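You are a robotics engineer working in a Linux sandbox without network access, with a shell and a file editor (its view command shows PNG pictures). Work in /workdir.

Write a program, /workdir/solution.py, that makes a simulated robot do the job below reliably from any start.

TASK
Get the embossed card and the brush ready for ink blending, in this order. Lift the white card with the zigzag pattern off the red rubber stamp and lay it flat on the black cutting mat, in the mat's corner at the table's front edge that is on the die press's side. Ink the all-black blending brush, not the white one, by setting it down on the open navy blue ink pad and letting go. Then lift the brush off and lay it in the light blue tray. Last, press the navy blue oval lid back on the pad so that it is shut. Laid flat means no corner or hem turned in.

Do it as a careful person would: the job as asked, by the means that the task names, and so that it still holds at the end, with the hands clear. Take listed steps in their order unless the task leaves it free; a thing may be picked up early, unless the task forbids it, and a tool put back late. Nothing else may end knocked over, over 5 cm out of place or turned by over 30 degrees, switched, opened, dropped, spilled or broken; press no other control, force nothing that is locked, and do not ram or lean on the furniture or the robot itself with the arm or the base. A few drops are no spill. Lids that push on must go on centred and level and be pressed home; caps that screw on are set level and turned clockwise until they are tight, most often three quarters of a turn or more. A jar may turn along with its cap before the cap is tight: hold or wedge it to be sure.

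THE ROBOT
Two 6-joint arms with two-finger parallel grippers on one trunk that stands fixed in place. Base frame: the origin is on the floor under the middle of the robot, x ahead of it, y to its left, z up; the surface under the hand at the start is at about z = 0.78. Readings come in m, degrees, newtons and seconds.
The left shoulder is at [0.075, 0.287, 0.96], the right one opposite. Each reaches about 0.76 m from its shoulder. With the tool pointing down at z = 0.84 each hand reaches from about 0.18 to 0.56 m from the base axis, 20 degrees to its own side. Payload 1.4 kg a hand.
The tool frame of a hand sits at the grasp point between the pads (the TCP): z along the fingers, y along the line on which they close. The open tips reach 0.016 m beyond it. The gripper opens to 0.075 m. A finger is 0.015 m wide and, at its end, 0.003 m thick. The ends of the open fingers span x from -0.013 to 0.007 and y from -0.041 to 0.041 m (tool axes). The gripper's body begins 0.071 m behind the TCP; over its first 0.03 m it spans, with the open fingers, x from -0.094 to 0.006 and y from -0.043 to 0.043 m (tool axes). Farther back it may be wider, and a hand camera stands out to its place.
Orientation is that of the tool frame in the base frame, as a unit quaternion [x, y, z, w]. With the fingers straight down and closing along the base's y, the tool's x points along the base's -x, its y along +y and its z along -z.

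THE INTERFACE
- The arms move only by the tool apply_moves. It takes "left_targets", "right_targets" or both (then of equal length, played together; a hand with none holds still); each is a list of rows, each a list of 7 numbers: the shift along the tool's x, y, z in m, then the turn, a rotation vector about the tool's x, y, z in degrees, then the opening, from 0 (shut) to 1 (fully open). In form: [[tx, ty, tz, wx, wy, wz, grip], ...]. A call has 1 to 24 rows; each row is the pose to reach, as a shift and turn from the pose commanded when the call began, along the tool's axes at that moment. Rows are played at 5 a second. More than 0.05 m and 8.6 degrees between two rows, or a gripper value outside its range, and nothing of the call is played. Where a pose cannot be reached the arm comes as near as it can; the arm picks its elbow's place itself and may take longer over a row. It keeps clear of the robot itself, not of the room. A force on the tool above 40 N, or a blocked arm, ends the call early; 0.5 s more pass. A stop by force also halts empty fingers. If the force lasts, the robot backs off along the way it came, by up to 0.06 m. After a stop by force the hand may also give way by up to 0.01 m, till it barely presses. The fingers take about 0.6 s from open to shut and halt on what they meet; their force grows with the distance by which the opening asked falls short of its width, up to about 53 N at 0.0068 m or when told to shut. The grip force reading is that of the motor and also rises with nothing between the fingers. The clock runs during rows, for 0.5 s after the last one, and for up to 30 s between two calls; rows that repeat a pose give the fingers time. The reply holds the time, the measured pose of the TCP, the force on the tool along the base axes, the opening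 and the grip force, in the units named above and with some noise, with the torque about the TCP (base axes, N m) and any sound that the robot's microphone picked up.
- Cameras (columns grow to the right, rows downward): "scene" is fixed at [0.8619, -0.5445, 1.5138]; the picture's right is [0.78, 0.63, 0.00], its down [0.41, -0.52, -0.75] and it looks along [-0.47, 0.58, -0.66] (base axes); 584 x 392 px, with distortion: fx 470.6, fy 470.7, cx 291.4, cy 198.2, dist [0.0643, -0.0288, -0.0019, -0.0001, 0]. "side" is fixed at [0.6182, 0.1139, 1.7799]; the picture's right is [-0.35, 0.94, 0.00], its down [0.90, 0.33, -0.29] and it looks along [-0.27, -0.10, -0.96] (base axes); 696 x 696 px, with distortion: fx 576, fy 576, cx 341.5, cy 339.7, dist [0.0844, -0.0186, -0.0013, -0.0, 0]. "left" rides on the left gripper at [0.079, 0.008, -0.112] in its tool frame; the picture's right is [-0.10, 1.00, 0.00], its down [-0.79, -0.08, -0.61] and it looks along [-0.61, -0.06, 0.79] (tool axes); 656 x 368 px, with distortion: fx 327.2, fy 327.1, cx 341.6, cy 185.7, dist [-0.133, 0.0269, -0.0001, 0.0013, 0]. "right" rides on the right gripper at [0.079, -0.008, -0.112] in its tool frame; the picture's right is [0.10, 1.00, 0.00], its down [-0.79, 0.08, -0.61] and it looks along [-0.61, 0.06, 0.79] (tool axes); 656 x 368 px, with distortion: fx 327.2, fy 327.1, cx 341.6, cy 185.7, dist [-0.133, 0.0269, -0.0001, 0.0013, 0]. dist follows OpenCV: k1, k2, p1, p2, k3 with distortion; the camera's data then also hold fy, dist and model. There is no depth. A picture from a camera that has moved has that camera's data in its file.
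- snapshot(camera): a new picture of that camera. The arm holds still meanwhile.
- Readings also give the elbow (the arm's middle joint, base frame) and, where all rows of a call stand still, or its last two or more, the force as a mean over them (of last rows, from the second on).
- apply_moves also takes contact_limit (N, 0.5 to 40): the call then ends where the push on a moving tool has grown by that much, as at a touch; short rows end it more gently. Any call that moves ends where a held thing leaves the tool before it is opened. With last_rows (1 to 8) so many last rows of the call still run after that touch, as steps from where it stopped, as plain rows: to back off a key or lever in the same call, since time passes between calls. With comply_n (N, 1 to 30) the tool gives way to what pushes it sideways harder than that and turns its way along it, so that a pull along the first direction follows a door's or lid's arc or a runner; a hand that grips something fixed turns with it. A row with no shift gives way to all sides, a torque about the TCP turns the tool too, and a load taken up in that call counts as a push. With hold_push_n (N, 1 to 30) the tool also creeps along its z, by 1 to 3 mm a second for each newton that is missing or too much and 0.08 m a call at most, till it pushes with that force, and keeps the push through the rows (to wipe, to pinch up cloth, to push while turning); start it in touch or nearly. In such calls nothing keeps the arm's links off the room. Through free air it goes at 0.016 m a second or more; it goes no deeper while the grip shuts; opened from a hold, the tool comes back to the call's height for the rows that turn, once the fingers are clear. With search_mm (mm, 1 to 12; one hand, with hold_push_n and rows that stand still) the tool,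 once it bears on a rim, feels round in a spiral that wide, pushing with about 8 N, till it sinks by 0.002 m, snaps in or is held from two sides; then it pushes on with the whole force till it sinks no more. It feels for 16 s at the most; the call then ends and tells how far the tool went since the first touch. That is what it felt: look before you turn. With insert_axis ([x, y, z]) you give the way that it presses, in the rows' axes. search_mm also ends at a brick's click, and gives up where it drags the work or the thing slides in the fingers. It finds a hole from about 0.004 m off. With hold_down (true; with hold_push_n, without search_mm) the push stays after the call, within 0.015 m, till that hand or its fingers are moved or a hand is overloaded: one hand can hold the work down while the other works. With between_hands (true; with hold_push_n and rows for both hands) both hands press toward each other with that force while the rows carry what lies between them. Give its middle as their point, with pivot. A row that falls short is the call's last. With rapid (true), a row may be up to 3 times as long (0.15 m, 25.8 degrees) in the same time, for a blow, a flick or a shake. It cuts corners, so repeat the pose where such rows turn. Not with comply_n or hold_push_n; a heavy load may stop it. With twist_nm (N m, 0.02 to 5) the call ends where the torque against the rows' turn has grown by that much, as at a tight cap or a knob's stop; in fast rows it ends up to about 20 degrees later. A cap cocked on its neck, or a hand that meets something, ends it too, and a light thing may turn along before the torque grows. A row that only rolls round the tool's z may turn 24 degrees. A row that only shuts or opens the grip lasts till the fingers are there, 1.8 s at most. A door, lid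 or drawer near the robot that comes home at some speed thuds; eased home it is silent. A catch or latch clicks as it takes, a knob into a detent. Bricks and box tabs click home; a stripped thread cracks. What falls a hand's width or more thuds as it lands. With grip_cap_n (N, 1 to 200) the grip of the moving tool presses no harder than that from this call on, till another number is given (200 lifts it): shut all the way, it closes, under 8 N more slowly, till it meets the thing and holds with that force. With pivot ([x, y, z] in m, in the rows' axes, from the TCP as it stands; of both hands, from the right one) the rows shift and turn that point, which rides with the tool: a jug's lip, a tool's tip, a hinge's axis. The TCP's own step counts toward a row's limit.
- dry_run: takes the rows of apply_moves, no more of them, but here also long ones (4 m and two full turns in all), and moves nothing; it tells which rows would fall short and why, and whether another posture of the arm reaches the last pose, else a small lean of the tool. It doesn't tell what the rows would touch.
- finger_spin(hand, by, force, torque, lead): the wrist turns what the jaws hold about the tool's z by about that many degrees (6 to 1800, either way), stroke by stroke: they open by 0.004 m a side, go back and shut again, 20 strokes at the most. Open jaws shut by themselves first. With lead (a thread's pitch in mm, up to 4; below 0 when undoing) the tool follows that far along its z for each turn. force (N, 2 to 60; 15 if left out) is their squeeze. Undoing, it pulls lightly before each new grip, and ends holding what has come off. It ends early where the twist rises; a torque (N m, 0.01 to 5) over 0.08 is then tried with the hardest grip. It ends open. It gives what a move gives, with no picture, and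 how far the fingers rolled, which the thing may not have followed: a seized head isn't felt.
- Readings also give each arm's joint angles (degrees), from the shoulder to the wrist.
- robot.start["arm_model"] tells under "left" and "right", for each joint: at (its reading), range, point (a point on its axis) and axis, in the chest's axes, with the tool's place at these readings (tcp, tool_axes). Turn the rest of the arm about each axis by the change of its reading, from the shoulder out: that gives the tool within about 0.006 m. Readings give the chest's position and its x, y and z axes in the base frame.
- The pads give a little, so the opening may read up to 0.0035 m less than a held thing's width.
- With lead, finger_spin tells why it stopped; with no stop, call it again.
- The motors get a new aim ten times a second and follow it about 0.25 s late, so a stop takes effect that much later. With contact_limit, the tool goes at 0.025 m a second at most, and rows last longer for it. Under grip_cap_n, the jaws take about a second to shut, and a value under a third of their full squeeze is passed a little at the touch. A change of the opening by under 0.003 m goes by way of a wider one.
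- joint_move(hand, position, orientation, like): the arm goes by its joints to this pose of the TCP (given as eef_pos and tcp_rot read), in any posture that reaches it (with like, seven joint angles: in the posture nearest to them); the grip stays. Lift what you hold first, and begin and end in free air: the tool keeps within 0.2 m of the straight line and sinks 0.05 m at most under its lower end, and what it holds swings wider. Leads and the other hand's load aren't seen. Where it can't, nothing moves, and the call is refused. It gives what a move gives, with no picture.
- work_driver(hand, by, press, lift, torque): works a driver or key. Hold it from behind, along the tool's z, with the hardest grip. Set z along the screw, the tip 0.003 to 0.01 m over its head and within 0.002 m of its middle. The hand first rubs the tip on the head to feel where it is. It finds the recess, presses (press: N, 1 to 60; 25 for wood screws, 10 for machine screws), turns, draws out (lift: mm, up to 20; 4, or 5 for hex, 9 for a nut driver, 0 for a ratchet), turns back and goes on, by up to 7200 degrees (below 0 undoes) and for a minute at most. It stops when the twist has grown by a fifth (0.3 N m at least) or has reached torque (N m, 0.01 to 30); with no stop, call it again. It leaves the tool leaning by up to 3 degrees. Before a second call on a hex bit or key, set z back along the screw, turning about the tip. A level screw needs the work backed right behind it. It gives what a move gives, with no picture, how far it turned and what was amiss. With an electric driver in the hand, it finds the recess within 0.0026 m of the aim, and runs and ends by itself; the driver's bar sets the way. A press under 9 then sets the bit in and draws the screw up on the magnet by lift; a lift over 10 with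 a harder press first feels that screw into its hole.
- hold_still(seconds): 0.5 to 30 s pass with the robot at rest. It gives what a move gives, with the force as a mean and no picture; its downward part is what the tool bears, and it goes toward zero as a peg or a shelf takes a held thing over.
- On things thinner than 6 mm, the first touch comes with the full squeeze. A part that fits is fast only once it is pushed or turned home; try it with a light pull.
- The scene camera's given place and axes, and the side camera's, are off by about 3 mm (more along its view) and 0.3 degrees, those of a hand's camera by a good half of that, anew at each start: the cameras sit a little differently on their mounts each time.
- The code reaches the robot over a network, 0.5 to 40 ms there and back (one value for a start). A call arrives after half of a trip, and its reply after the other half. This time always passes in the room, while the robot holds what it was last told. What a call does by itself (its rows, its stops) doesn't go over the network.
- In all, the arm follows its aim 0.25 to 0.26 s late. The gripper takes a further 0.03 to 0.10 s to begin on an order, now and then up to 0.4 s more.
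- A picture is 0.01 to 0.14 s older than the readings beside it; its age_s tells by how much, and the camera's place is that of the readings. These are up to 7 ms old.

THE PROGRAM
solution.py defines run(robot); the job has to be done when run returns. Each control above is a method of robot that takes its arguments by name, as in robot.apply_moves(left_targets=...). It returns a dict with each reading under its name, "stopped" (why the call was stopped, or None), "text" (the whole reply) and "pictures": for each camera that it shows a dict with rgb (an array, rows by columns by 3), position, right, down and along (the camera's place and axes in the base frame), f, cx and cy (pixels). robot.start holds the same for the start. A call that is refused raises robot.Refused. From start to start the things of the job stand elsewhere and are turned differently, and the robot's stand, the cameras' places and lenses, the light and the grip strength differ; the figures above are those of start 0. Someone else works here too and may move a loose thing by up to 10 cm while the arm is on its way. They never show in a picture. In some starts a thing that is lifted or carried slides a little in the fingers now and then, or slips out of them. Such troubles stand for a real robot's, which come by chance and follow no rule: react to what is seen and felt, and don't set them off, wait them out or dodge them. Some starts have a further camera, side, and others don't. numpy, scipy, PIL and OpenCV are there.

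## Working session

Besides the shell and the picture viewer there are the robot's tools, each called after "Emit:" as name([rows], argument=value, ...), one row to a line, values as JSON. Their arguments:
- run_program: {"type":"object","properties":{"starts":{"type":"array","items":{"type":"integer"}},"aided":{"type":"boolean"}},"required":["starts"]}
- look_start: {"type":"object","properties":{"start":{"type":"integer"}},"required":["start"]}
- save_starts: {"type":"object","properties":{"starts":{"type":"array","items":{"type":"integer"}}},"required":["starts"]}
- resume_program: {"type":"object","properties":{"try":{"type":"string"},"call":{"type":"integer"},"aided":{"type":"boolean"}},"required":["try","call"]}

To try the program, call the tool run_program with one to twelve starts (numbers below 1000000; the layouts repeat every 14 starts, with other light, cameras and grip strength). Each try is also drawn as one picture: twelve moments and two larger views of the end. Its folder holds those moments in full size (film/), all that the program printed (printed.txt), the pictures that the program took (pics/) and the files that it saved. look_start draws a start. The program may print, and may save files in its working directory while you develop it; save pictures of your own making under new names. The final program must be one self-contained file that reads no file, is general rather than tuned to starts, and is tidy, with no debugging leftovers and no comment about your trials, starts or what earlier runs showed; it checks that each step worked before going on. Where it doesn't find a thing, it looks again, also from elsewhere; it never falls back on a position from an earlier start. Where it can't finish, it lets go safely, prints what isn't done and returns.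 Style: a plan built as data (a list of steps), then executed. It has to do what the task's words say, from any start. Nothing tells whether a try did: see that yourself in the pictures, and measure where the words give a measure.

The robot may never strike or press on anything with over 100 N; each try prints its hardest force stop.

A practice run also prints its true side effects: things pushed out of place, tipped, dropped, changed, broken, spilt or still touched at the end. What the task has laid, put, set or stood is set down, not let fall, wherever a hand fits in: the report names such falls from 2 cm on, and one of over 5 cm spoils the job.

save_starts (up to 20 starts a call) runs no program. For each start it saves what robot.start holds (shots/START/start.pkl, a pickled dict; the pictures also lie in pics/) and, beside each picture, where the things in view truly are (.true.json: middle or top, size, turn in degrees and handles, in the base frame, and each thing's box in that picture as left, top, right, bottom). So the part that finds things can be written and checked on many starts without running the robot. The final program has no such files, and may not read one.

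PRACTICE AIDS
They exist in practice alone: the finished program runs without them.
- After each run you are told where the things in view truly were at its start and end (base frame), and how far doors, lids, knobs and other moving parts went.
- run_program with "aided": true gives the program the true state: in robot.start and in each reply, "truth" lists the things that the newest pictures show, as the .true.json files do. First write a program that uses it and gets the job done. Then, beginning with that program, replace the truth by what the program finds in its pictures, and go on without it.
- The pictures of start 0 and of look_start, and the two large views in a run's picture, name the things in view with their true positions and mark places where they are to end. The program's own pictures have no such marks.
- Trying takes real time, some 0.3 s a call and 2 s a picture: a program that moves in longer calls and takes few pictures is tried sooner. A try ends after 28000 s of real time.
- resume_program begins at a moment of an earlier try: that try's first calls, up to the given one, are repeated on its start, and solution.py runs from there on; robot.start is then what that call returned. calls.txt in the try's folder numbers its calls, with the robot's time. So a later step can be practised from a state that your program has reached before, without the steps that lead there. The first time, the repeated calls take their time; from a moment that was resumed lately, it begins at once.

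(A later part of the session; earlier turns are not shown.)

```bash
    Step("lift the card off the stamp and lay it on the mat", move_card, 6),
    Step("have the card lie flat in the mat's corner", square_card, 4),
    Step("set the black brush down on the ink pad", ink_brush, 8),
    Step("lay the brush in the tray", put_brush_away, 8),
    Step("press the lid on the ink pad", shut_pad, 8),
]


def on_both_arms(bench, action):
    for arm in bench.body.arms:
        try:
            action(arm)
        except (StepFailed, bench.body.robot.Refused) as trouble:
            print(f"While getting clear: {trouble}")


def carry_out(bench, step):
    for _ in range(step.attempts):
        try:
            TRACE('STEP', step.aim, bench.body.readings['time_s'])
            step.action(bench)
            return True
        except (StepFailed, bench.body.robot.Refused) as trouble:
            print(f"Trying to {step.aim}: {trouble}")
            TRACE('FAILED', trouble)
            on_both_arms(bench, Arm.recover)
    return False


def run(robot):
    bench = Bench(robot)
    left_to_do = list(PLAN)
    while left_to_do and carry_out(bench, left_to_do[0]):
        left_to_do.pop(0)
    on_both_arms(bench, Arm.park)
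    print("Not done: " + "; ".join(step.aim for step in left_to_do) if left_to_do else "All done.")
EOF
python - <<'EOF'
s=open('/workdir/src/a_head.py').read()
s=s.replace("from itertools import combinations","from itertools import chain, combinations").replace("FULL_OPENING = 0.075\n","TRAVEL_Z = TABLE_Z + 0.115               # of the TCP, over everything on the table\nFULL_OPENING = 0.075\n")
open('/workdir/src/a_head.py','w').write(s)
s=open('/workdir/src/c_things.py').read()
s=s.replace("LID_WIDTH, LID_HEIGHT = 0.068, 0.012","ON_ITS_HEEL = pose(rot([0, -8.5 * DEG, 0])) @ shift(-BRUSH_HEEL)      # as the brush leans on the pad\nLID_HEIGHT, LID_SEAT = 0.012, 0.008         # the seat is the height of its foot when loose on the pad")
s=s.replace("IN_SPACE = np.array([0.02, 0.02, 0.004, 0.02, 0.06, 0.3])","IN_HAND = np.array([0.006, 0.002, 0.002, 0.01, 0.04, 0.1])")
open('/workdir/src/c_things.py','w').write(s)
s=open('/workdir/src/e_bench.py').read()
s=s.replace(", 0.5 if thing is TRAY else 1)",")").replace(", leeway=1)",")")
open('/workdir/src/e_bench.py','w').write(s)
s=open('/workdir/src/z_dbg.py').read()
s=s.replace("def _save(",'''def ERR(th, T, arm=None):
    if arm and SPY.truth: arm.look()
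    t = SPY.truth.get({BRUSH: 'blending brush', PAD: 'ink pad', LID: 'ink pad lid', TRAY: 'powder tray', CARD: 'zigzag card', MAT: 'cutting mat', STAMP: 'rubber background stamp'}[th])
    s = f'at {T[:3, 3].round(3)} {yaw_of(T) / DEG:.0f}'
    if not t: return s
    if th is CARD:
        c = np.array(t['own_corners']); e = c[3] - c[0] + c[2] - c[1]; G = flat(*c.mean(0) - [0, 0, 0.001], np.arctan2(e[1], e[0])); x = f'z {c[:, 2]}'
    else:
        G = flat(*t['centre'], t['yaw'] * DEG + (th is MAT) * np.pi / 2); T = T @ shift(z=t['size'][2] / 2 - 0.001 * (th is BRUSH)); x = f"tilt {np.arccos(min(1, T[2, 2])) / DEG:.0f}/{t['tilt']}"
    return f'{s} ERR {((T - G)[:3, 3] * 1000).round(1)} {wrap(yaw_of(T) - yaw_of(G), th.period) / DEG:.1f} {x}'
def _save(''',1)
open('/workdir/src/z_dbg.py','w').write(s)
EOF
./build.sh; cat > dev/t14.py <<'EOF'
from t10 import *
import off
off.TRACE=lambda *a:print('   ',*a)
for s in (0,2,8,10,12):
    b=Bench(Fake(s)); T=shot(s)['side'].truth; b.press_side=1
    for th in (MAT,STAMP,CARD,BRUSH,PAD,LID,TRAY): b.places[th]=true_pose(T,th,frame(s))
    print(s); t0=time.time(); plan_scoop(b,card_arm(b))
    a,g,t=choose_grasp(b,BRUSH_HANDLING,brush_on_pad(b.places[PAD])); b.places[BRUSH]=t
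    try: choose_grasp(b,BRUSH_HANDLING,brush_in_tray(b.places[TRAY]))
    except StepFailed as e: print(e)
    choose_grasp(b,LID_HANDLING,lid_on_pad(b.places[PAD])); print(time.time()-t0)
EOF
cd dev; python t14.py
```

```text
0
    scoop plan [-0.043  0.009  0.   ] 0 1 0
    grasp left 0.11 6.0 [ 0.  0. -1.] 1.0
    grasp right 1.0 6.0 [-0.17  0.   -0.98] 1.0
    grasp right 0.0 6.0 [ 0.  0. -1.] 1.0
0.5706923007965088
2
    scoop plan [-0.043  0.009  0.   ] 10 1 0
    grasp left 0.3 6.0 [ 0.  0. -1.] -1.0
    grasp right 0.3 6.0 [ 0.  0. -1.] -1.0
    grasp right 0.04 6.0 [ 0.  0. -1.] 1.0
0.5472126007080078
8
    scoop plan [-0.047  0.01   0.   ] 20 1 0
    grasp left 0.0 6.0 [ 0.  0. -1.] 1.0
    grasp left 0.48 6.0 [ 0.  0. -1.] 1.0
    grasp left 0.3 6.0 [ 0.  0. -1.] -1.0
0.473339319229126
10
    scoop plan [-0.037 -0.024  0.   ] 10 1 0
    grasp left 0.0 6.0 [ 0.  0. -1.] 1.0
    grasp left 3.34 6.0 [-0.   -0.34 -0.94] 1.0
    grasp left 0.3 6.0 [ 0.  0. -1.] -1.0
0.648155927658081
12
    scoop plan [-0.043  0.009  0.   ] 0 1 0
    grasp left 0.3 6.0 [ 0.  0. -1.] -1.0
    grasp right 1.02 6.0 [-0.17  0.   -0.98] 1.0
    grasp right 0.0 6.0 [ 0.  0. -1.] 1.0
0.5058643817901611
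```

```bash
cd /workdir; ls; wc -l src/*; cat build.sh; cat src/a_head.py src/b_view.py
```

```text
__pycache__
build.sh
dev
pics
runs
shots
solution.py
src
start0
  101 src/a_head.py
  154 src/b_view.py
  204 src/c_things.py
  367 src/d_arm.py
  161 src/e_bench.py
  192 src/f_card.py
  217 src/g_carry.py
   49 src/h_plan.py
   62 src/z_dbg.py
 1507 total
#!/bin/bash
# usage: build.sh runfile  (debug build)
cd /workdir/src; cat [a-y]_*.py $([ -n "$1" ] && echo ../dev/$1) z_dbg.py > ../solution.py; python -m py_compile ../solution.py
"""Lay the card in the mat's corner, ink the black brush, put it in the tray, shut the ink pad.

The fixed cameras give the rough layout. Each arm measures its own reading error against the
cutting mat's grid, and every grasp and placement is aimed and checked with the hand's camera.
Lengths are in metres and angles in radians, in the base frame, unless a name says otherwise.
"""
from dataclasses import dataclass
from functools import cached_property
from itertools import chain, combinations, islice, product
from typing import Callable

import cv2
import numpy as np
from scipy import ndimage
from scipy.optimize import least_squares
from scipy.spatial.transform import Rotation

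DEG = np.pi / 180

TABLE_Z = 0.78
MAT_Z = TABLE_Z + 0.002
MAT_SIZE = (0.470, 0.622)
GRID_PITCH = 0.0127
STAND_FRONT, STAND_TOP = 0.15, 0.885      # the slab that the robot's arms stand on

TRAVEL_Z = TABLE_Z + 0.115               # of the TCP, over everything on the table
FULL_OPENING = 0.075
TIP = 0.016                             # how far the fingertips reach beyond the TCP
DOWN = np.diag([-1.0, 1.0, -1.0])       # fingers down, closing along the base's y


class StepFailed(Exception):
    """This attempt at a step did not work; the step may be tried again."""


# ---------------------------------------------------------------------------- geometry

def rot(vector):
    return cv2.Rodrigues(np.asarray(vector, float))[0]


def rot_z(angle):
    return rot([0, 0, angle])


def rotvec(matrix):
    return Rotation.from_matrix(matrix).as_rotvec()


def pose(turn=np.eye(3), place=(0, 0, 0)):
    T = np.eye(4)
    T[:3, :3], T[:3, 3] = turn, place
    return T


def shift(x=0.0, y=0.0, z=0.0):
    return pose(place=(x, y, z))


def flat(x, y, z, yaw):
    return pose(rot_z(yaw), (x, y, z))


def nudge(change):
    return pose(rot(change[3:]), change[:3])


def inverse(T):
    return pose(T[:3, :3].T, -T[:3, :3].T @ T[:3, 3])


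def apply(T, points):
    return np.asarray(points, float) @ T[:3, :3].T + T[:3, 3]


def difference(A, B):
    """Shift and turn, along the base's axes, that take pose B to pose A."""
    return np.r_[A[:3, 3] - B[:3, 3], rotvec(A[:3, :3] @ B[:3, :3].T)]


def between(A, B, part):
    step = difference(B, A) * part
    return pose(rot(step[3:]) @ A[:3, :3], A[:3, 3] + step[:3])


def yaw_of(T):
    return np.arctan2(T[1, 0], T[0, 0])


def wrap(value, period=2 * np.pi):
    return (value + period / 2) % period - period / 2


def apart(A, B):
    return np.linalg.norm(A[:2, 3] - B[:2, 3])


def box(xs, ys, zs):
    return np.array([[x, y, z] for x in xs for y in ys for z in zs], float)


# ---------------------------------------------------------------------------- pictures

class View:
    """A picture with its camera's pose, and a mask of the pixels that the robot leaves free."""

    def __init__(self, picture):
        self.rgb = np.ascontiguousarray(picture["rgb"])
        self.focal = picture["f"]
        self.matrix = np.array([[picture["f"], 0, picture["cx"]],
                                [0, picture.get("fy", picture["f"]), picture["cy"]], [0, 0, 1.0]])
        self.dist = np.array(picture.get("dist", np.zeros(5)), float)
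        axes = np.array([picture["right"], picture["down"], picture["along"]]).T
        self.pose = pose(Rotation.from_matrix(axes).as_matrix(), picture["position"])
        self.free = np.ones(self.rgb.shape[:2], bool)

    def project(self, points):
        local = apply(inverse(self.pose), points)
        depth = np.maximum(local[..., 2], 1e-3)
        x, y = local[..., 0] / depth, local[..., 1] / depth
        r = np.minimum(x * x + y * y, 2.5)
        k1, k2, p1, p2, k3 = self.dist
        gain = 1 + r * (k1 + r * (k2 + r * k3))
        bent = np.stack([x * gain + 2 * p1 * x * y + p2 * (r + 2 * x * x),
                         y * gain + 2 * p2 * x * y + p1 * (r + 2 * y * y)], -1)
        return np.clip(bent * np.diag(self.matrix)[:2] + self.matrix[:2, 2], -5000, 5000)

    def rays(self, pixels):
        pixels = np.asarray(pixels, float).reshape(-1, 1, 2)
        ideal = cv2.undistortPointsIter(pixels, self.matrix, self.dist, None, None, (3, 30, 1e-8))
        return np.c_[ideal.reshape(-1, 2), np.ones(len(pixels))]

    def sample(self, image, pixels):
        """An image's values at a 2-D array of pixels, and whether each of them shows the room."""
        pixels = np.asarray(pixels, np.float32)
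        values = cv2.remap(image.astype(np.float32), pixels, None, cv2.INTER_LINEAR,
                           borderMode=cv2.BORDER_REPLICATE)
        return values, cv2.remap(self.free.astype(np.uint8), pixels, None, cv2.INTER_NEAREST) > 0

    @cached_property
    def balanced(self):
        """The colours as shares of the table's white, which takes out exposure and cast."""
        rows, columns = (6 * index for index in np.nonzero(self.free[::6, ::6]))
        white = np.percentile(self.rgb, 90, axis=(0, 1))
        if len(rows):
            spots = on_level(self.pose, self.rays(np.c_[columns, rows]), TABLE_Z)
            table = self.rgb[rows, columns][(spots[:, 0] > STAND_FRONT) & (np.hypot(*spots.T) < 0.95)]
            if len(table) > 50:
                light = table.mean(1)
                white = np.median(table[light >= 0.7 * np.percentile(light, 97)], axis=0)
        return cv2.GaussianBlur((self.rgb / np.maximum(white, 1)).astype(np.float32), (0, 0), 0.7)

    @cached_property
    def hsv(self):
        return cv2.split(cv2.cvtColor(self.balanced, cv2.COLOR_RGB2HSV))

    def hide(self, solids=(), balls=(), margin=1):
        """Mark convex solids and (centre, radius) balls as standing in front of the room."""
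        hidden = np.zeros(self.free.shape, np.uint8)
        for corners in solids:
            cv2.fillConvexPoly(hidden, cv2.convexHull(self.project(corners).astype(np.int32)), 1)
        for centre, radius in balls:
            x, y, depth = apply(inverse(self.pose), centre)
            if depth > 0.03 and np.hypot(x, y) < 1.55 * depth:
                u, v = self.project(centre)
                cv2.circle(hidden, (int(u), int(v)), int(radius * self.focal / depth), 1, -1)
        self.free &= cv2.dilate(hidden, np.ones((2 * margin + 1,) * 2, np.uint8)) == 0


def on_level(camera, rays, z):
    """Where rays of a camera with this pose meet the level z."""
    way = rays @ camera[:3, :3].T
    return camera[:2, 3] + way[:, :2] * ((z - camera[2, 3]) / np.minimum(way[:, 2], -1e-3))[:, None]


def bright_lines(view):
    """Rays to points on thin bright lines, and to points one pixel farther along those lines."""
    grey = view.rgb.astype(np.float32).mean(2)
    smooth, gx, gy, xx, xy, yy = (ndimage.gaussian_filter(grey, 1.1, order=order) for order in
                                  ((0, 0), (0, 1), (1, 0), (0, 2), (1, 1), (2, 0)))
    spread = np.hypot((xx - yy) / 2, xy)
    across, along = (xx + yy) / 2 - spread, (xx + yy) / 2 + spread
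    angle = 0.5 * np.arctan2(2 * xy, xx - yy)
    offset = (gx * np.sin(angle) - gy * np.cos(angle)) / np.minimum(across, -1e-6)
    ground = cv2.morphologyEx(smooth, cv2.MORPH_OPEN, np.ones((9, 9), np.uint8))
    crest = (ndimage.binary_erosion(view.free, iterations=3) & (np.abs(offset) < 0.6)
             & (-across > np.maximum(1.2, 0.025 * ground)) & (np.abs(along) < -0.5 * across))
    rows, columns = np.nonzero(crest)
    if not len(rows):
        return np.zeros((0, 3)), np.zeros((0, 3))
    cos, sin, offset = np.cos(angle[crest]), np.sin(angle[crest]), offset[crest]
    pixels = np.c_[columns - offset * sin, rows + offset * cos]
    return view.rays(pixels), view.rays(pixels + np.c_[cos, sin])


def locate_on_grid(view, mat):
    """The camera's pose in the mat's frame, up to whole squares, and its covariance; or None."""
    guess = inverse(mat) @ view.pose
    rays, ahead = bright_lines(view)
    spots = on_level(guess, rays, 0)
    pixel = (((spots - guess[:2, 3]) ** 2).sum(1) + guess[2, 3] ** 2) / guess[2, 3] / view.focal
    keep = (pixel < 0.0028) & (np.abs(spots) < np.array(MAT_SIZE) / 2).all(1)
    if keep.sum() < 600:
        return None
    rays, spots, pixel = rays[keep], spots[keep], pixel[keep]
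    run = on_level(guess, ahead[keep], 0) - spots
    angle = np.arctan2(run[:, 1], run[:, 0])
    square = np.exp(4j * angle)
    prior = np.array([0.05, 0.05, 0.02, 0.1, 0.1, 0.1]) ** -2

    def grow(seed):
        reach = np.linalg.norm(spots - seed, axis=1)
        yaw = np.angle(square[reach < 0.03].sum()) / 4
        family = (np.abs(np.cos(angle - yaw)) > np.sqrt(0.5)).astype(int)
        first = shift(*seed) @ pose(rot_z(-yaw)) @ shift(*-seed) @ guess
        place = np.zeros(len(rays))
        for f in (0, 1):
            waves = np.array([[m * np.cos(a), m * np.sin(a)] for m in np.linspace(0.8, 1.25, 16)
                              for a in yaw + (90 * f + np.arange(-8, 9, 2)) * DEG])
            near = spots[(reach < 0.03) & (family == f)] - seed
            echo = np.exp(2j * np.pi / GRID_PITCH * near @ waves.T).sum(0)
            best = np.abs(echo).argmax()
            phase = np.angle(echo[best]) * GRID_PITCH / (2 * np.pi)
            place[family == f] = ((spots[family == f] - seed) @ waves[best]
                                  + seed[f] - wrap(seed[f] + phase, GRID_PITCH))

        def camera(x):
            return pose(rot(x[3:]) @ first[:3, :3], first[:3, 3] + x[:3])

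        def places(x):
            return on_level(camera(x), rays, 0)[np.arange(len(rays)), family]

        x = np.zeros(6)
        for radius in (0.03, 0.03, 0.04, 0.05, 0.06, 0.08, 0.1, 0.12, 0.15, 0.2, 0.3, 0.5, 0.5):
            miss = wrap(place, GRID_PITCH)
            weight = ((reach < radius) * (np.cos(4 * (angle - yaw)) > 0.4)
                      / (1 + (miss / 0.0008) ** 2) ** 2 / pixel ** 2)
            for _ in range(2):
                now = places(x)
                slope = np.stack([(places(x + e) - now) / 1e-5 for e in np.eye(6) * 1e-5], 1)
                normal = slope.T @ (slope * weight[:, None]) + np.diag(prior)
                x = x + np.linalg.solve(normal, slope.T @ (weight * (place - miss - now)) - prior * x)
            place = places(x)
        on_line = np.cos(2 * np.pi * place / GRID_PITCH)
        quality = min(on_line[family == f].sum() / ((family == f).sum() + 50) for f in (0, 1))
        sane = abs(x[2]) < 0.05 and np.abs(x[3:]).max() < 14 * DEG and abs(yaw) < 16 * DEG
        return quality * sane, camera(x), np.linalg.inv(normal)

    seeds = spots[::len(spots) // 60]
    votes = [abs((square * np.sqrt(pixel))[np.linalg.norm(spots - s, axis=1) < 0.03].sum())
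             for s in seeds]
    quality, camera, covariance = max(map(grow, seeds[np.argsort(votes)[-4:]]), key=lambda g: g[0])
    return (camera, covariance) if quality > 0.4 else None
```

```bash
cd /workdir; cat src/c_things.py
```

```text
# ---------------------------------------------------------------------------- the things

def ramp(value, zero, one):
    return np.clip((value - zero) / (one - zero), 0, 1)


def tinted(hue, pale, rich, brightest=9.0):
    """A colour test: how well hue, saturation and value fit, from 0 to 1."""
    return lambda h, s, v: (ramp(np.abs(wrap(h - hue, 360)), 20, 11) * ramp(s, pale, rich)
                            * ramp(v * s, 0.04, 0.08) * ramp(v, brightest + 0.15, brightest))


def grey(darkest, brightest):
    return lambda h, s, v: (ramp(v, darkest - 0.12, darkest) * ramp(v, brightest + 0.15, brightest)
                            * ramp(v * s, 0.11 + 0.1 * v, 0.06 + 0.1 * v))


def oval(length, width, z, x=0.0, count=72):
    angle = np.linspace(0, 2 * np.pi, count, endpoint=False)
    return np.c_[x + length / 2 * np.cos(angle), width / 2 * np.sin(angle), np.full(count, z)]


def slab(length, width, height, corner):
    rim = oval(2 * corner, 2 * corner, 0, count=16)
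    inner = np.array([length, width]) / 2 - corner
    return np.vstack([rim + c for c in box((-inner[0], inner[0]), (-inner[1], inner[1]), (0, height))])


def brush_solids():
    spine = [(-0.076, 0.007, 0.002, 0.003), (-0.065, 0.009, 0.008, 0.009), (-0.055, 0.011, 0.011, 0.0135),
             (-0.040, 0.013, 0.0125, 0.016), (-0.025, 0.016, 0.011, 0.0135), (-0.010, 0.018, 0.0075, 0.009),
             (0.000, 0.019, 0.006, 0.0065), (0.018, 0.020, 0.006, 0.006), (0.036, 0.019, 0.0075, 0.0075)]
    ribs = [oval(width, height, x, count=16)[:, [2, 0, 1]] + [0, 0, z] for x, z, width, height in spine]
    head = [oval(0.047 * size, 0.034 * size, z, BRUSH_HEAD, 36)
            for z, size in ((0, 0.92), (0.015, 1), (0.019, 0.88), (0.022, 0.6), (0.024, 0.2))]
    return [np.vstack(head)] + [np.vstack(pair) for pair in zip(ribs, ribs[1:])]


@dataclass(eq=False)
class Thing:
    """How a thing looks. Its frame lies in the middle of its foot, with x along its length."""
    name: str
    solids: list            # convex clouds of points
    colour: Callable
    contrast: tuple         # weights of log red, green and blue: the sum drops by 1 at a clear outline
    grain: float            # the step of a search for it
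    enough: float = 0.65    # the share of its outline in sight that has to match
    period: float = np.pi   # it looks the same after this turn
    ceiling: float = np.inf
    is_line: bool = False

    def level(self, view):
        return np.minimum(np.log(view.balanced + 0.03) @ np.float32(self.contrast), self.ceiling)


CARD_SIZE = np.array([0.140, 0.108])
STAMP_SIZE, STAMP_Z = 0.152, MAT_Z + 0.006
BRUSH_HEAD, BRUSH_HEEL = 0.0535, 0.033      # the middle and the rear end of the bristles
FELT_SIZE, FELT_HEIGHT = np.array([0.0844, 0.0534]), 0.014
ON_ITS_HEEL = pose(rot([0, -8.5 * DEG, 0])) @ shift(-BRUSH_HEEL)      # as the brush leans on the pad
LID_HEIGHT, LID_SEAT = 0.012, 0.008         # the seat is the height of its foot when loose on the pad
TRAY_INSIDE, TRAY_FLOOR = np.array([0.170, 0.125]), 0.003

NAVY, GREEN = tinted(230, 0.06, 0.14), tinted(160, 0.12, 0.2)
MAT = Thing("cutting mat", [slab(*MAT_SIZE, 0.002, 0.012)], grey(0, 0.7), (-1.2, -1.2, 0), 0.008, 0.55)
STAMP = Thing("rubber stamp", [slab(STAMP_SIZE, STAMP_SIZE, 0.006, 0.002)], tinted(12, 0.15, 0.3, 0.62),
              (2.5, -1.25, -1.25), 0.004, 0.3, np.pi / 2)
CARD = Thing("card", [slab(*CARD_SIZE, 0.001, 0.0005)], grey(0.5, 9), (0, 1, 1), 0.003, 0.6)
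BRUSH = Thing("black brush", brush_solids(), grey(0, 0.4), (-0.6, -0.6, -0.6), 0.0025, 0.58, 2 * np.pi)
PAD = Thing("ink pad", [np.vstack([oval(*FELT_SIZE, z) for z in (0.0103, FELT_HEIGHT)])],
            tinted(230, 0.12, 0.25), (-1.8, -1.8, 2.4), 0.0025, 0.58)
LID = Thing("lid", [np.vstack([oval(0.0977, 0.0673, z) for z in (0, LID_HEIGHT)])],
            NAVY, (-2.7, -2.7, 4.4), 0.003)
LID_RING = Thing("lid's white ring", [oval(0.0908, 0.0598, LID_HEIGHT)], NAVY, (3, 3, 0), 0, is_line=True)
TRAY = Thing("tray", [slab(0.180, 0.135, 0.022, 0.012)], tinted(199, 0.08, 0.18), (-5, 0, 5), 0.007, 0.45, ceiling=1.2)

UNSEEN = 0.3        # what a hidden stretch of an outline counts for in a search

# How far a fit may take a pose, along and about the thing's own axes.
ON_LEVEL = np.array([0.02, 0.02, 1e-5, 1e-5, 1e-5, 0.3])
IN_HAND = np.array([0.006, 0.002, 0.002, 0.01, 0.04, 0.1])


def outline(project, thing, T, most=300):
    """Points of the thing, in its own frame, on its projected outline, and the outward normals."""
    hulls = []
    for solid in thing.solids:
        pixels = project(apply(T, solid)).astype(np.float32)
        order = cv2.convexHull(pixels, returnPoints=False)[:, 0]
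        order = np.r_[order, order[0]]
        hulls.append((solid[order], pixels[order]))
    points, normals = [], []
    for corners, pixels in hulls:
        run = np.diff(pixels, axis=0)
        lengths = np.linalg.norm(run, axis=1) + 1e-6
        ends = np.r_[0, np.cumsum(lengths)]
        for along in np.arange(1.5, ends[-1] - 0.1, max(3, ends[-1] / most)):
            i = np.searchsorted(ends, along) - 1
            part, normal = (along - ends[i]) / lengths[i], np.array([run[i, 1], -run[i, 0]]) / lengths[i]
            outside = tuple((pixels[i] + part * run[i] + normal).tolist())
            if all(cv2.pointPolygonTest(other, outside, False) < 0 for _, other in hulls):
                points.append(corners[i] + part * (corners[i + 1] - corners[i]))
                normals.append(normal)
    return np.reshape(points, (-1, 3)), np.reshape(normals, (-1, 2))


def edge_maps(views, thing, spots):
    """For 16 outward directions, how much each spot of a level looks like the thing's outline."""
    found, seen = np.zeros((2, 16, *spots.shape[:2]), np.float32)
    for view in views:
        pixels, way = view.project(spots), view.pose[:3, 3] - spots
        like, free = view.sample(thing.colour(*view.hsv), pixels)
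        level = view.sample(thing.level(view), pixels)[0]
        steep = ramp(way[..., 2] / np.linalg.norm(way, axis=2), 0.2, 0.4)
        layers = np.dstack([like, level, free * steep * (spots[..., 0] > STAND_FRONT)]).astype(np.float32)
        for k, (x, y, _) in enumerate(oval(2, 2, 0, count=16)):
            inner, outer, beyond = (cv2.warpAffine(layers, np.float32([[1, 0, cells * x], [0, 1, cells * y]]),
                                                   spots.shape[1::-1]) for cells in (1.6, -1.6, -2.6))
            weight = np.minimum(inner[..., 2], beyond[..., 2])
            drop = inner[..., 1] - np.maximum(outer[..., 1], beyond[..., 1])
            found[k] += weight * inner[..., 0] * ramp(drop, 0.3, 1)
            seen[k] += weight
    return (found + UNSEEN * np.maximum(1 - seen, 0)) / np.maximum(seen, 1)


def search(views, thing, around, reach):
    """The pose that best fits the pictures, within reach of a level frame, and a score up to 1."""
    step = thing.grain
    points, normals = outline(lambda p: p[:, :2] / 0.0015, thing, np.eye(4), most=64)
    half = int(np.hypot(*points[:, :2].T).max() / step) + 2
    xs, ys = (step * np.arange(-int(r / step) - half, int(r / step) + half + 1)
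              for r in np.broadcast_to(reach, 2))
    height = np.vstack(thing.solids)[:, 2].mean()
    maps = edge_maps(views, thing, apply(around, np.stack(np.meshgrid(xs, ys, height), -1)[:, :, 0]))
    best = (None, -1)
    for yaw in np.linspace(0, thing.period, int(thing.period * half / 1.5), endpoint=False):
        cells = np.round((points @ rot_z(yaw).T)[:, :2] / step).astype(int) + half
        ways = np.round((np.arctan2(normals[:, 1], normals[:, 0]) + yaw) * 8 / np.pi).astype(int) % 16
        score = np.zeros((len(ys) - 2 * half, len(xs) - 2 * half), np.float32)
        for way, (column, row) in zip(ways, cells):
            score += maps[way, row:row + score.shape[0], column:column + score.shape[1]]
        score = cv2.GaussianBlur(score, (3, 3), 0.5) / len(points)
        row, column = np.unravel_index(score.argmax(), score.shape)
        if score[row, column] > best[1]:
            best = around @ flat(xs[column + half], ys[row + half], 0, yaw), float(score[row, column])
    return best


def edges(view, thing, T, reach):
    """Look across the expected outline for the real one, up to so many pixels away.

    Gives the matched points, their normals, the pixels found, and the counts of the outline's
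    points that are in sight and in all.
    """
    points, normals = outline(view.project, thing, T)
    if not len(points):
        return points, normals, normals, 0, 1
    clear = int(np.clip(0.012 * view.focal / np.linalg.norm((view.pose - T)[:3, 3]), 6, 30))
    clear = 6 if thing.is_line else clear       # half pixels outside in which the drop must last
    steps = 0.5 * np.arange(-2 * reach - 6, 2 * reach + clear + 1)
    lines = view.project(apply(T, points))[:, None] + normals[:, None] * steps[:, None]
    like, free = view.sample(thing.colour(*view.hsv), lines)
    colours, level = (view.sample(image, lines)[0] for image in (view.balanced, thing.level(view)))
    at = np.arange(4 * reach + 1) + 6
    outside = np.where(free, level, -np.inf)[:, at[:, None] + np.arange(6, clear + 1)].max(2)
    if thing.is_line:
        strength = -ndimage.gaussian_filter1d(colours.mean(2), 1.8, axis=1, order=2)
        drop = level[:, at] - np.maximum(level[:, at - 6], outside)
    else:
        strength = np.linalg.norm(ndimage.gaussian_filter1d(colours, 1.8, axis=1, order=1), axis=2)
        drop = level[:, at - 6] - outside
    both_free = free[:, at - 6] & free[:, at + 6]
    fitting = like[:, at - 6] * ramp(drop, 0.3, 1) * both_free
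    rows, best = np.arange(len(points)), (strength[:, at] * fitting).argmax(1)
    before, peak, after = (strength[rows, at[best] + i] for i in (-1, 0, 1))
    fine = np.clip((after - before) / np.maximum(4 * peak - 2 * before - 2 * after, 1e-9), -1, 1)
    found = lines[rows, at[best]] + 0.5 * fine[:, None] * normals
    in_sight = both_free[:, 2 * reach]
    good = in_sight & (fitting[rows, best] > 0.25)
    return points[good], normals[good], found[good], in_sight.sum(), len(points)


def fit(views, thing, T, freedom=ON_LEVEL, reaches=(14, 8, 4)):
    """Draw a pose onto the outline seen. Gives it, the matched share of the outline in sight,
    and the share of the outline that is in sight."""
    change = np.zeros(6)
    for reach in reaches:
        matches = [edges(view, thing, T @ nudge(change), reach) for view in views]

        def misses(x):
            return np.concatenate([((view.project(apply(T @ nudge(x), points)) - found) * normals).sum(1)
                                   for view, (points, normals, found, _, _) in zip(views, matches)])

        for scale in np.geomspace(reach / 2, 0.8, 6):
            miss = misses(change)
            slope = np.stack([(misses(change + e) - miss) / 1e-5 for e in np.eye(6) * 1e-5], 1)
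            weighted = slope * (0.3 / (1 + (miss / scale) ** 2))[:, None]
            change = change - np.linalg.solve(weighted.T @ slope + np.diag(freedom ** -2),
                                              weighted.T @ miss + change * freedom ** -2)
    in_sight = sum(m[3] for m in matches)
    matched = (np.abs(misses(change)) < 2).sum()
    return T @ nudge(change), matched / (in_sight + 5), max(m[3] / m[4] for m in matches)
```

```bash
cd /workdir; cat src/d_arm.py
```

```text
# ---------------------------------------------------------------------------- arms

JOINTS = [0, 1, 3, 4, 5, 6]                             # the listed joints that really turn
LINK_MASSES = np.array([1.2, 0.9, 0.45, 0.4, 0.6])      # rough, for the sag under gravity
USUAL_SAG = np.array([0, 0.06, 0.06, 0.5, 0.3, 0.1]) * DEG
FRICTION_LAG = np.array([0.18, 0.7, 0.3, 0.18, 0.27, 0.27]) * DEG

# The unknowns of an arm's reading error, and how large each is expected to be.
OFFSET, SAG, DRIFT, MOUNT, GRID = (slice(0, 6), slice(6, 12), slice(12, 15), slice(15, 18),
                                   slice(18, 21))
ERROR_SIZE = np.r_[np.array([0.4, 0.6, 0.6, 4, 4, 4]) * DEG,
                   np.array([0.01, 0.05, 0.1, 0.2, 0.3, 0.2]) * DEG,
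                   [0.003] * 3, [0.0015] * 3, 0.02, 0.02, 0.5 * DEG]


def hand_solids(opening):
    """The gripper as convex solids in the tool frame: body, finger carriages and fingers."""
    half = opening / 2
    solids = [box((-0.094, 0.006), (-0.046, 0.046), (-0.062, -0.09))]
    for s in (-1, 1):
        solids.append(box((-0.08, 0.005), (-s * 0.04, s * (half + 0.022)), (-0.056, -0.07)))
        solids.append(np.vstack([box((-0.005, 0.005), (s * half, s * (half + 0.003)), (TIP,)),
                                 box((-0.075, 0.005), (s * half, s * (half + 0.023)),
                                     (-0.048, -0.07))]))
    return solids


def hand_points(opening):
    """Points all over the gripper and its camera, in the tool frame."""
    solids = hand_solids(opening) + [box((0.06, 0.11), (-0.025, 0.025), (-0.14, -0.099))]
    return np.vstack([np.linspace(a, b, 7) for solid in solids for a, b in combinations(solid, 2)])


OPEN_HAND = hand_points(FULL_OPENING)


def slanted(heading, slope, roll):
    """Tool axes with the fingers pointing along a heading and this far below the level."""
    return rot_z(heading) @ rot([0, slope - np.pi / 2, 0]) @ DOWN @ rot_z(roll)


class Arm:
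    """One arm. Goals are true poses; the reading error is taken out on the way to the motors."""

    def __init__(self, body, side):
        self.body, self.side = body, side
        start = body.robot.start
        model = start["arm_model"][side]
        chest = pose(np.array(start["chest axes"]).T, start["chest position"])
        axes = np.array(model["axis"])[JOINTS] @ chest[:3, :3].T
        self.axes = axes / np.linalg.norm(axes, axis=1, keepdims=True)
        self.pivots = apply(chest, np.array(model["point"])[JOINTS])
        self.home = np.array(model["at"])[JOINTS] * DEG
        self.limits = np.array(model["range"])[JOINTS].T * DEG + [[3 * DEG], [-3 * DEG]]
        self.limits[0, 2] = 24 * DEG        # keeps the elbow bent
        tool_axes = Rotation.from_matrix(np.array(model["tool_axes"]).T).as_matrix()
        self.home_tool = chest @ pose(tool_axes, model["tcp"])
        self.shoulder = self.pivots[0]
        self.outward = np.sign(self.shoulder[1])
        self.mount = None
        self.error = np.zeros(len(ERROR_SIZE))
        self.sightings = []
        self.command = self.read_pose()
        self.lead = np.zeros(6)
        self.stopped = False
        self.opening = self.reading("width")
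        self.taken_at = None                # where it took what it holds, and with which opening

    # ---- kinematics

    def chain(self, q):
        """The tool's pose, the joints' axes and a point on each axis at joint angles q."""
        T, axes, pivots = np.eye(4), [], []
        for axis, pivot, angle in zip(self.axes, self.pivots, q - self.home):
            axes.append(T[:3, :3] @ axis)
            pivots.append(apply(T, pivot))
            turn = rot(axis * angle)
            T = T @ pose(turn, pivot - turn @ pivot)
        return T @ self.home_tool, np.array(axes), np.array(pivots)

    def bent(self, q, error):
        """The angles that the joints truly have when the motors read q."""
        tool, axes, pivots = self.chain(q)
        centres = np.vstack([(pivots[1:5] + pivots[2:6]) / 2, apply(tool, [-0.035, 0, -0.09])])
        borne = np.triu(np.ones((6, 5)), -1) * LINK_MASSES
        moment = borne @ centres - borne.sum(1, keepdims=True) * pivots
        torque = 9.81 * (axes[:, 1] * moment[:, 0] - axes[:, 0] * moment[:, 1])
        return q + error[OFFSET] + (USUAL_SAG + error[SAG]) * torque

    def drift(self, error):
        """The shift that keeps the fingertips within millimetres of their first reading."""
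        astray = self.chain(self.bent(self.home, error))[0][:3, 3] - self.home_tool[:3, 3]
        return shift(*(error[DRIFT] - astray))

    def solve(self, goal, q=None):
        """The motor angles that bring the tool truly to a pose, or None if it is out of reach."""
        goal = inverse(self.drift(self.error)) @ goal
        if q is None:
            heading = self.heading(goal[:3, 3])
            q = np.array([heading * self.axes[0, 2], 0.6, 1.5, 0.8, np.pi / 2, 0])
            tool, axes, _ = self.chain(q)
            q[5] = difference(goal, tool)[3:] @ axes[5]
        sizes = [np.inf] * 4
        for _ in range(25):
            tool, axes, pivots = self.chain(self.bent(q, self.error))
            miss = difference(goal, tool) * [1, 1, 1, 0.2, 0.2, 0.2]
            sizes.append(np.linalg.norm(miss))
            if sizes[-1] < 5e-5:
                return q
            if sizes[-1] > 0.9 * sizes[-4]:
                break
            slope = np.vstack([np.cross(axes, tool[:3, 3] - pivots).T, 0.2 * axes.T])
            step = np.linalg.solve(slope.T @ slope + 1e-5 * np.eye(6), slope.T @ miss)
            q = np.clip(q + step * min(1, 0.5 / np.abs(step).max()), *self.limits)
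        return None

    def reaches(self, *goals, margin=0.0):
        """Whether it can take all these poses, clear of its stand and of its joints' limits."""
        for goal in goals:
            points = apply(goal, OPEN_HAND)
            if ((points[:, 0] < STAND_FRONT) & (points[:, 2] < STAND_TOP)).any():
                return False
            q = self.solve(goal)
            if q is None or (np.abs(q - self.limits) < margin * np.array([1, 1, 3, 1, 1, 1])).any():
                return False
        return True

    def heading(self, point):
        return np.arctan2(point[1] - self.shoulder[1], point[0] - self.shoulder[0])

    def distance(self, point):
        return np.hypot(point[1] - self.shoulder[1], point[0] - self.shoulder[0])

    # ---- readings

    def reading(self, name):
        return self.body.readings[f"{self.side}_{name}"]

    def read_pose(self):
        return pose(Rotation.from_quat(self.reading("tcp_rot")).as_matrix(), self.reading("eef_pos"))

    def joints(self):
        """The motor angles, sharpened with the finer reading of the tool's place."""
        q = np.array(self.reading("joint angles"))[JOINTS] * DEG
        tool, axes, pivots = self.chain(q)
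        slope = np.cross(axes, tool[:3, 3] - pivots).T
        return q + np.linalg.pinv(slope, 0.02) @ (self.reading("eef_pos") - tool[:3, 3])

    def tool(self):
        """The best estimate of the tool's true pose."""
        return self.drift(self.error) @ self.chain(self.bent(self.joints(), self.error))[0]

    def balls(self):
        """The arm as a chain of (centre, radius) balls."""
        tool, _, p = self.chain(self.bent(self.joints(), self.error))
        hand = apply(tool, [[-0.044, 0, -0.08], [-0.044, -0.03, -0.06], [-0.044, 0.03, -0.06],
                            [-0.03, -0.04, -0.04], [0, -0.04, 0], [-0.03, 0.04, -0.04], [0, 0.04, 0],
                            [-0.03, 0, -0.13], [0.085, 0, -0.12], [0, 0, 0]])
        links = [(p[0] - [0, 0, 0.05], p[1], 0.07), (p[1], p[2], 0.065), (p[2], p[3], 0.075),
                 (p[3], p[4], 0.06), (p[3], hand[0], 0.055), (hand[1], hand[2], 0.06),
                 (hand[3], hand[4], 0.025), (hand[5], hand[6], 0.025), (hand[7], hand[8], 0.025),
                 (hand[0], hand[9], 0.025)]
        return [(centre, radius) for a, b, radius in links for centre in np.linspace(a, b, 10)]

    # ---- seeing

    def look(self, mat=None):
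        """A picture from the hand; where it shows the mat's grid, the error model learns from it."""
        view = View(self.body.robot.snapshot(camera=self.side)["pictures"][self.side])
        q = self.joints()
        if self.mount is None:
            self.mount = inverse(self.chain(q)[0]) @ view.pose
        view.pose = self.tool() @ self.camera()
        view.hide([apply(self.tool(), s) for s in hand_solids(self.reading("width"))],
                  self.body.other(self).balls(), margin=5)
        sighting = None if mat is None else locate_on_grid(view, mat)
        if sighting:
            self.learn(q, mat, *sighting)
            view.pose = self.tool() @ self.camera()
        return view

    def camera(self):
        """The camera's pose in the tool frame."""
        return shift(*self.error[MOUNT]) @ self.mount

    def learn(self, q, mat, camera, covariance):
        """Refit the reading error to all sightings of the grid so far."""
        play = np.diag(np.r_[0.0008, 0.0008, 0.0005, [0.15 * DEG] * 3] ** 2)
        self.sightings.append((q, camera, np.linalg.inv(np.linalg.cholesky(covariance + play))))

        def misses(error):
            to_grid = flat(*error[GRID][:2], 0, error[GRID][2]) @ inverse(mat) @ self.drift(error)
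            mount = shift(*error[MOUNT]) @ self.mount
            return np.array([difference(to_grid @ self.chain(self.bent(angles, error))[0] @ mount, seen)
                             for angles, seen, _ in self.sightings])

        def residuals(error, squares):
            miss = misses(error)
            miss[:, :2] = 0 if squares is None else miss[:, :2] - squares
            scaled = np.concatenate([s[2] @ m for s, m in zip(self.sightings, miss)])
            return np.r_[scaled / (1 + (scaled / 3) ** 2) ** 0.25, error / ERROR_SIZE]

        error = self.error.copy()
        if len(self.sightings) <= 3:
            error = least_squares(residuals, error, x_scale=ERROR_SIZE, args=(None,), max_nfev=12).x
            phase = np.angle(np.exp(2j * np.pi * misses(error)[:, :2] / GRID_PITCH).sum(0))
            error[GRID][:2] -= phase * GRID_PITCH / (2 * np.pi)
        squares = np.round(misses(error)[:, :2] / GRID_PITCH) * GRID_PITCH
        self.error = least_squares(residuals, error, x_scale=ERROR_SIZE, args=(squares,), max_nfev=8).x

    # ---- moving

    def play(self, commands, **options):
        """Send poses, as the motors read them, with the present opening."""
        for first in range(0, len(commands), 24):
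            part = commands[first:first + 24]
            steps = [inverse(self.command) @ T for T in part]
            grip = float(np.clip(self.opening / FULL_OPENING, 0, 1))
            rows = [[*S[:3, 3].tolist(), *(rotvec(S[:3, :3]) / DEG).tolist(), grip] for S in steps]
            reply = self.body.note(self.body.robot.apply_moves(**{f"{self.side}_targets": rows},
                                                               **options))
            self.command = part[-1]
            if reply["stopped"]:
                self.command, self.lead, self.stopped = self.read_pose(), np.zeros(6), True
                raise StepFailed(f"the {self.side} arm stopped: {reply['stopped']}")

    def aim(self, goal):
        q = self.solve(goal, self.joints())
        q = self.solve(goal) if q is None else q
        if q is None:
            raise StepFailed(f"the {self.side} arm cannot reach {np.round(goal[:3, 3], 3)}")
        return q

    def line_to(self, command, pace, least=1):
        step = difference(command, self.command)
        count = max(least, np.linalg.norm(step[:3]) / pace, np.linalg.norm(step[3:]) / (4 * pace))
        count = int(np.ceil(count))
        return [between(self.command, command, (i + 1) / count) for i in range(count)]

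    def move(self, *goals, pace=0.02):
        """Go in straight lines, without minding the few millimetres that friction leaves."""
        for goal in goals:
            self.lead = np.zeros(6)
            self.play(self.line_to(self.chain(self.aim(goal))[0], pace))

    def swing(self, goal, pace=0.03):
        """Go a long way joint by joint, changing height evenly."""
        start, end = self.joints(), self.aim(goal)
        path = [self.chain(q)[0] for q in np.linspace(start, end, 61)]
        for T, z in zip(path, np.linspace(path[0][2, 3], path[-1][2, 3], 61)):
            T[2, 3] = max(T[2, 3], z)
        commands, last = [], self.command
        for T, following in zip(path, path[1:]):
            step = difference(following, last)
            if np.linalg.norm(step[:3]) > pace or np.linalg.norm(step[3:]) > 4 * pace:
                commands.append(T)
                last = T
        self.lead = np.zeros(6)
        commands += [path[-1]] * 2
        self.play(self.line_to(commands[0], 0.035) + commands[1:])

    def settle(self, goal, within=0.0007, tries=8):
        """Creep onto a pose: lead each joint by its friction, then trim away what is left."""
        target = self.aim(goal)
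        way = np.clip((target - self.joints()) / (0.4 * DEG), -1, 1)
        self.lead = way * FRICTION_LAG + (1 - np.abs(way)) * self.lead
        command, trim = self.chain(target + self.lead)[0], np.zeros(3)
        most = 0.002 + 0.018 * self.distance(goal[:3, 3])
        for _ in range(tries):
            self.play(self.line_to(shift(*trim) @ command, 0.005, least=2))
            miss = (goal - self.tool())[:3, 3]
            if np.hypot(*miss[:2]) < within and abs(miss[2]) < 1.4 * within:
                break
            trim = np.clip(trim + miss * [0.65, 0.65, 1.0], -most, most)
        TRACE('  settle', _, goal[:3, 3].round(4), (miss * 1000).round(1), (trim * 1000).round(1), self.reading('contact_force'))
        return miss

    def grip(self, opening, **options):
        self.opening = opening
        self.play([self.command] * 3, **options)
        return self.reading("width")

    def above(self, goal):
        """A pose at travelling height over this one, drawn in as far as the reach demands."""
        inward = -rot_z(self.heading(goal[:3, 3]))[:, 0]
        lifted = [shift(*inward[:2] * by, max(0, TRAVEL_Z - goal[2, 3])) @ goal
                  for by in (0, 0.02, 0.04, 0.07, -0.03)]
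        return next((T for T in lifted if self.solve(T) is not None), None)

    def rise(self):
        lacking = TRAVEL_Z - self.tool()[2, 3]
        if lacking > 0.015:
            goal = self.above(self.tool())
            if goal is None:
                self.play(self.line_to(shift(z=lacking) @ self.command, 0.02))
            else:
                self.move(goal)

    def travel(self, goal):
        """Go to a pose with the empty hand, over everything on the table."""
        way = difference(goal, self.tool())
        if np.hypot(*way[:2]) > 0.02 or np.linalg.norm(way[3:]) > 15 * DEG:
            self.rise()
            overhead = self.above(goal)
            self.swing(goal if overhead is None else overhead)
            if overhead is None or np.allclose(overhead, goal):
                return
        self.move(goal)

    def park(self):
        """Draw the hand aside, out of the cameras' and the other arm's way."""
        turn = rot_z(self.outward * 55 * DEG)
        goal = pose(turn @ DOWN, np.r_[self.shoulder[:2], TABLE_Z + 0.19] + turn @ [0.2, 0, 0])
        if apart(goal, self.tool()) > 0.03:
            self.travel(goal)

    def release(self, opening):
        """Open the fingers and draw them back along their own length."""
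        self.taken_at = None
        self.grip(opening)
        self.play(self.line_to(self.command @ shift(z=-0.035), 0.007))

    def recover(self):
        """After a mishap: put back what is held, get clear and take up a known command again."""
        if self.taken_at and self.reading("width") > 0.0003:
            place, opening = self.taken_at
            self.move(shift(z=place[2, 3] + 0.04 - self.tool()[2, 3]) @ self.tool())
            self.swing(shift(z=0.04) @ place, pace=0.015)
            self.settle(place, tries=3)
            self.release(opening)
        elif self.tool()[2, 3] < TRAVEL_Z - 0.03:
            self.play(self.line_to(self.read_pose() @ shift(z=-0.03), 0.01))
        self.taken_at = None
        self.rise()
        if self.stopped:
            here = self.read_pose()
            self.body.note(self.body.robot.joint_move(
                hand=self.side, position=self.reading("eef_pos"), orientation=self.reading("tcp_rot"),
                like=self.reading("joint angles")))
            self.command, self.stopped = here, False


class Body:
    """The robot: its newest readings, its two arms and its fixed cameras."""

    def __init__(self, robot):
        self.robot = robot
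        self.readings = dict(robot.start)
        self.sounds = []
        self.arms = [Arm(self, "left"), Arm(self, "right")]
        self.cameras = [name for name in ("side", "scene") if name in robot.start["pictures"]]

    def note(self, reply):
        self.readings.update(reply)
        self.sounds += [line for line in reply["text"].splitlines() if line.startswith("heard")]
        return reply

    def other(self, arm):
        return self.arms[arm is self.arms[0]]

    def overview(self):
        views = [View(self.robot.snapshot(camera=name)["pictures"][name]) for name in self.cameras]
        for view in views:
            view.hide(balls=[ball for arm in self.arms for ball in arm.balls()])
        return views
```

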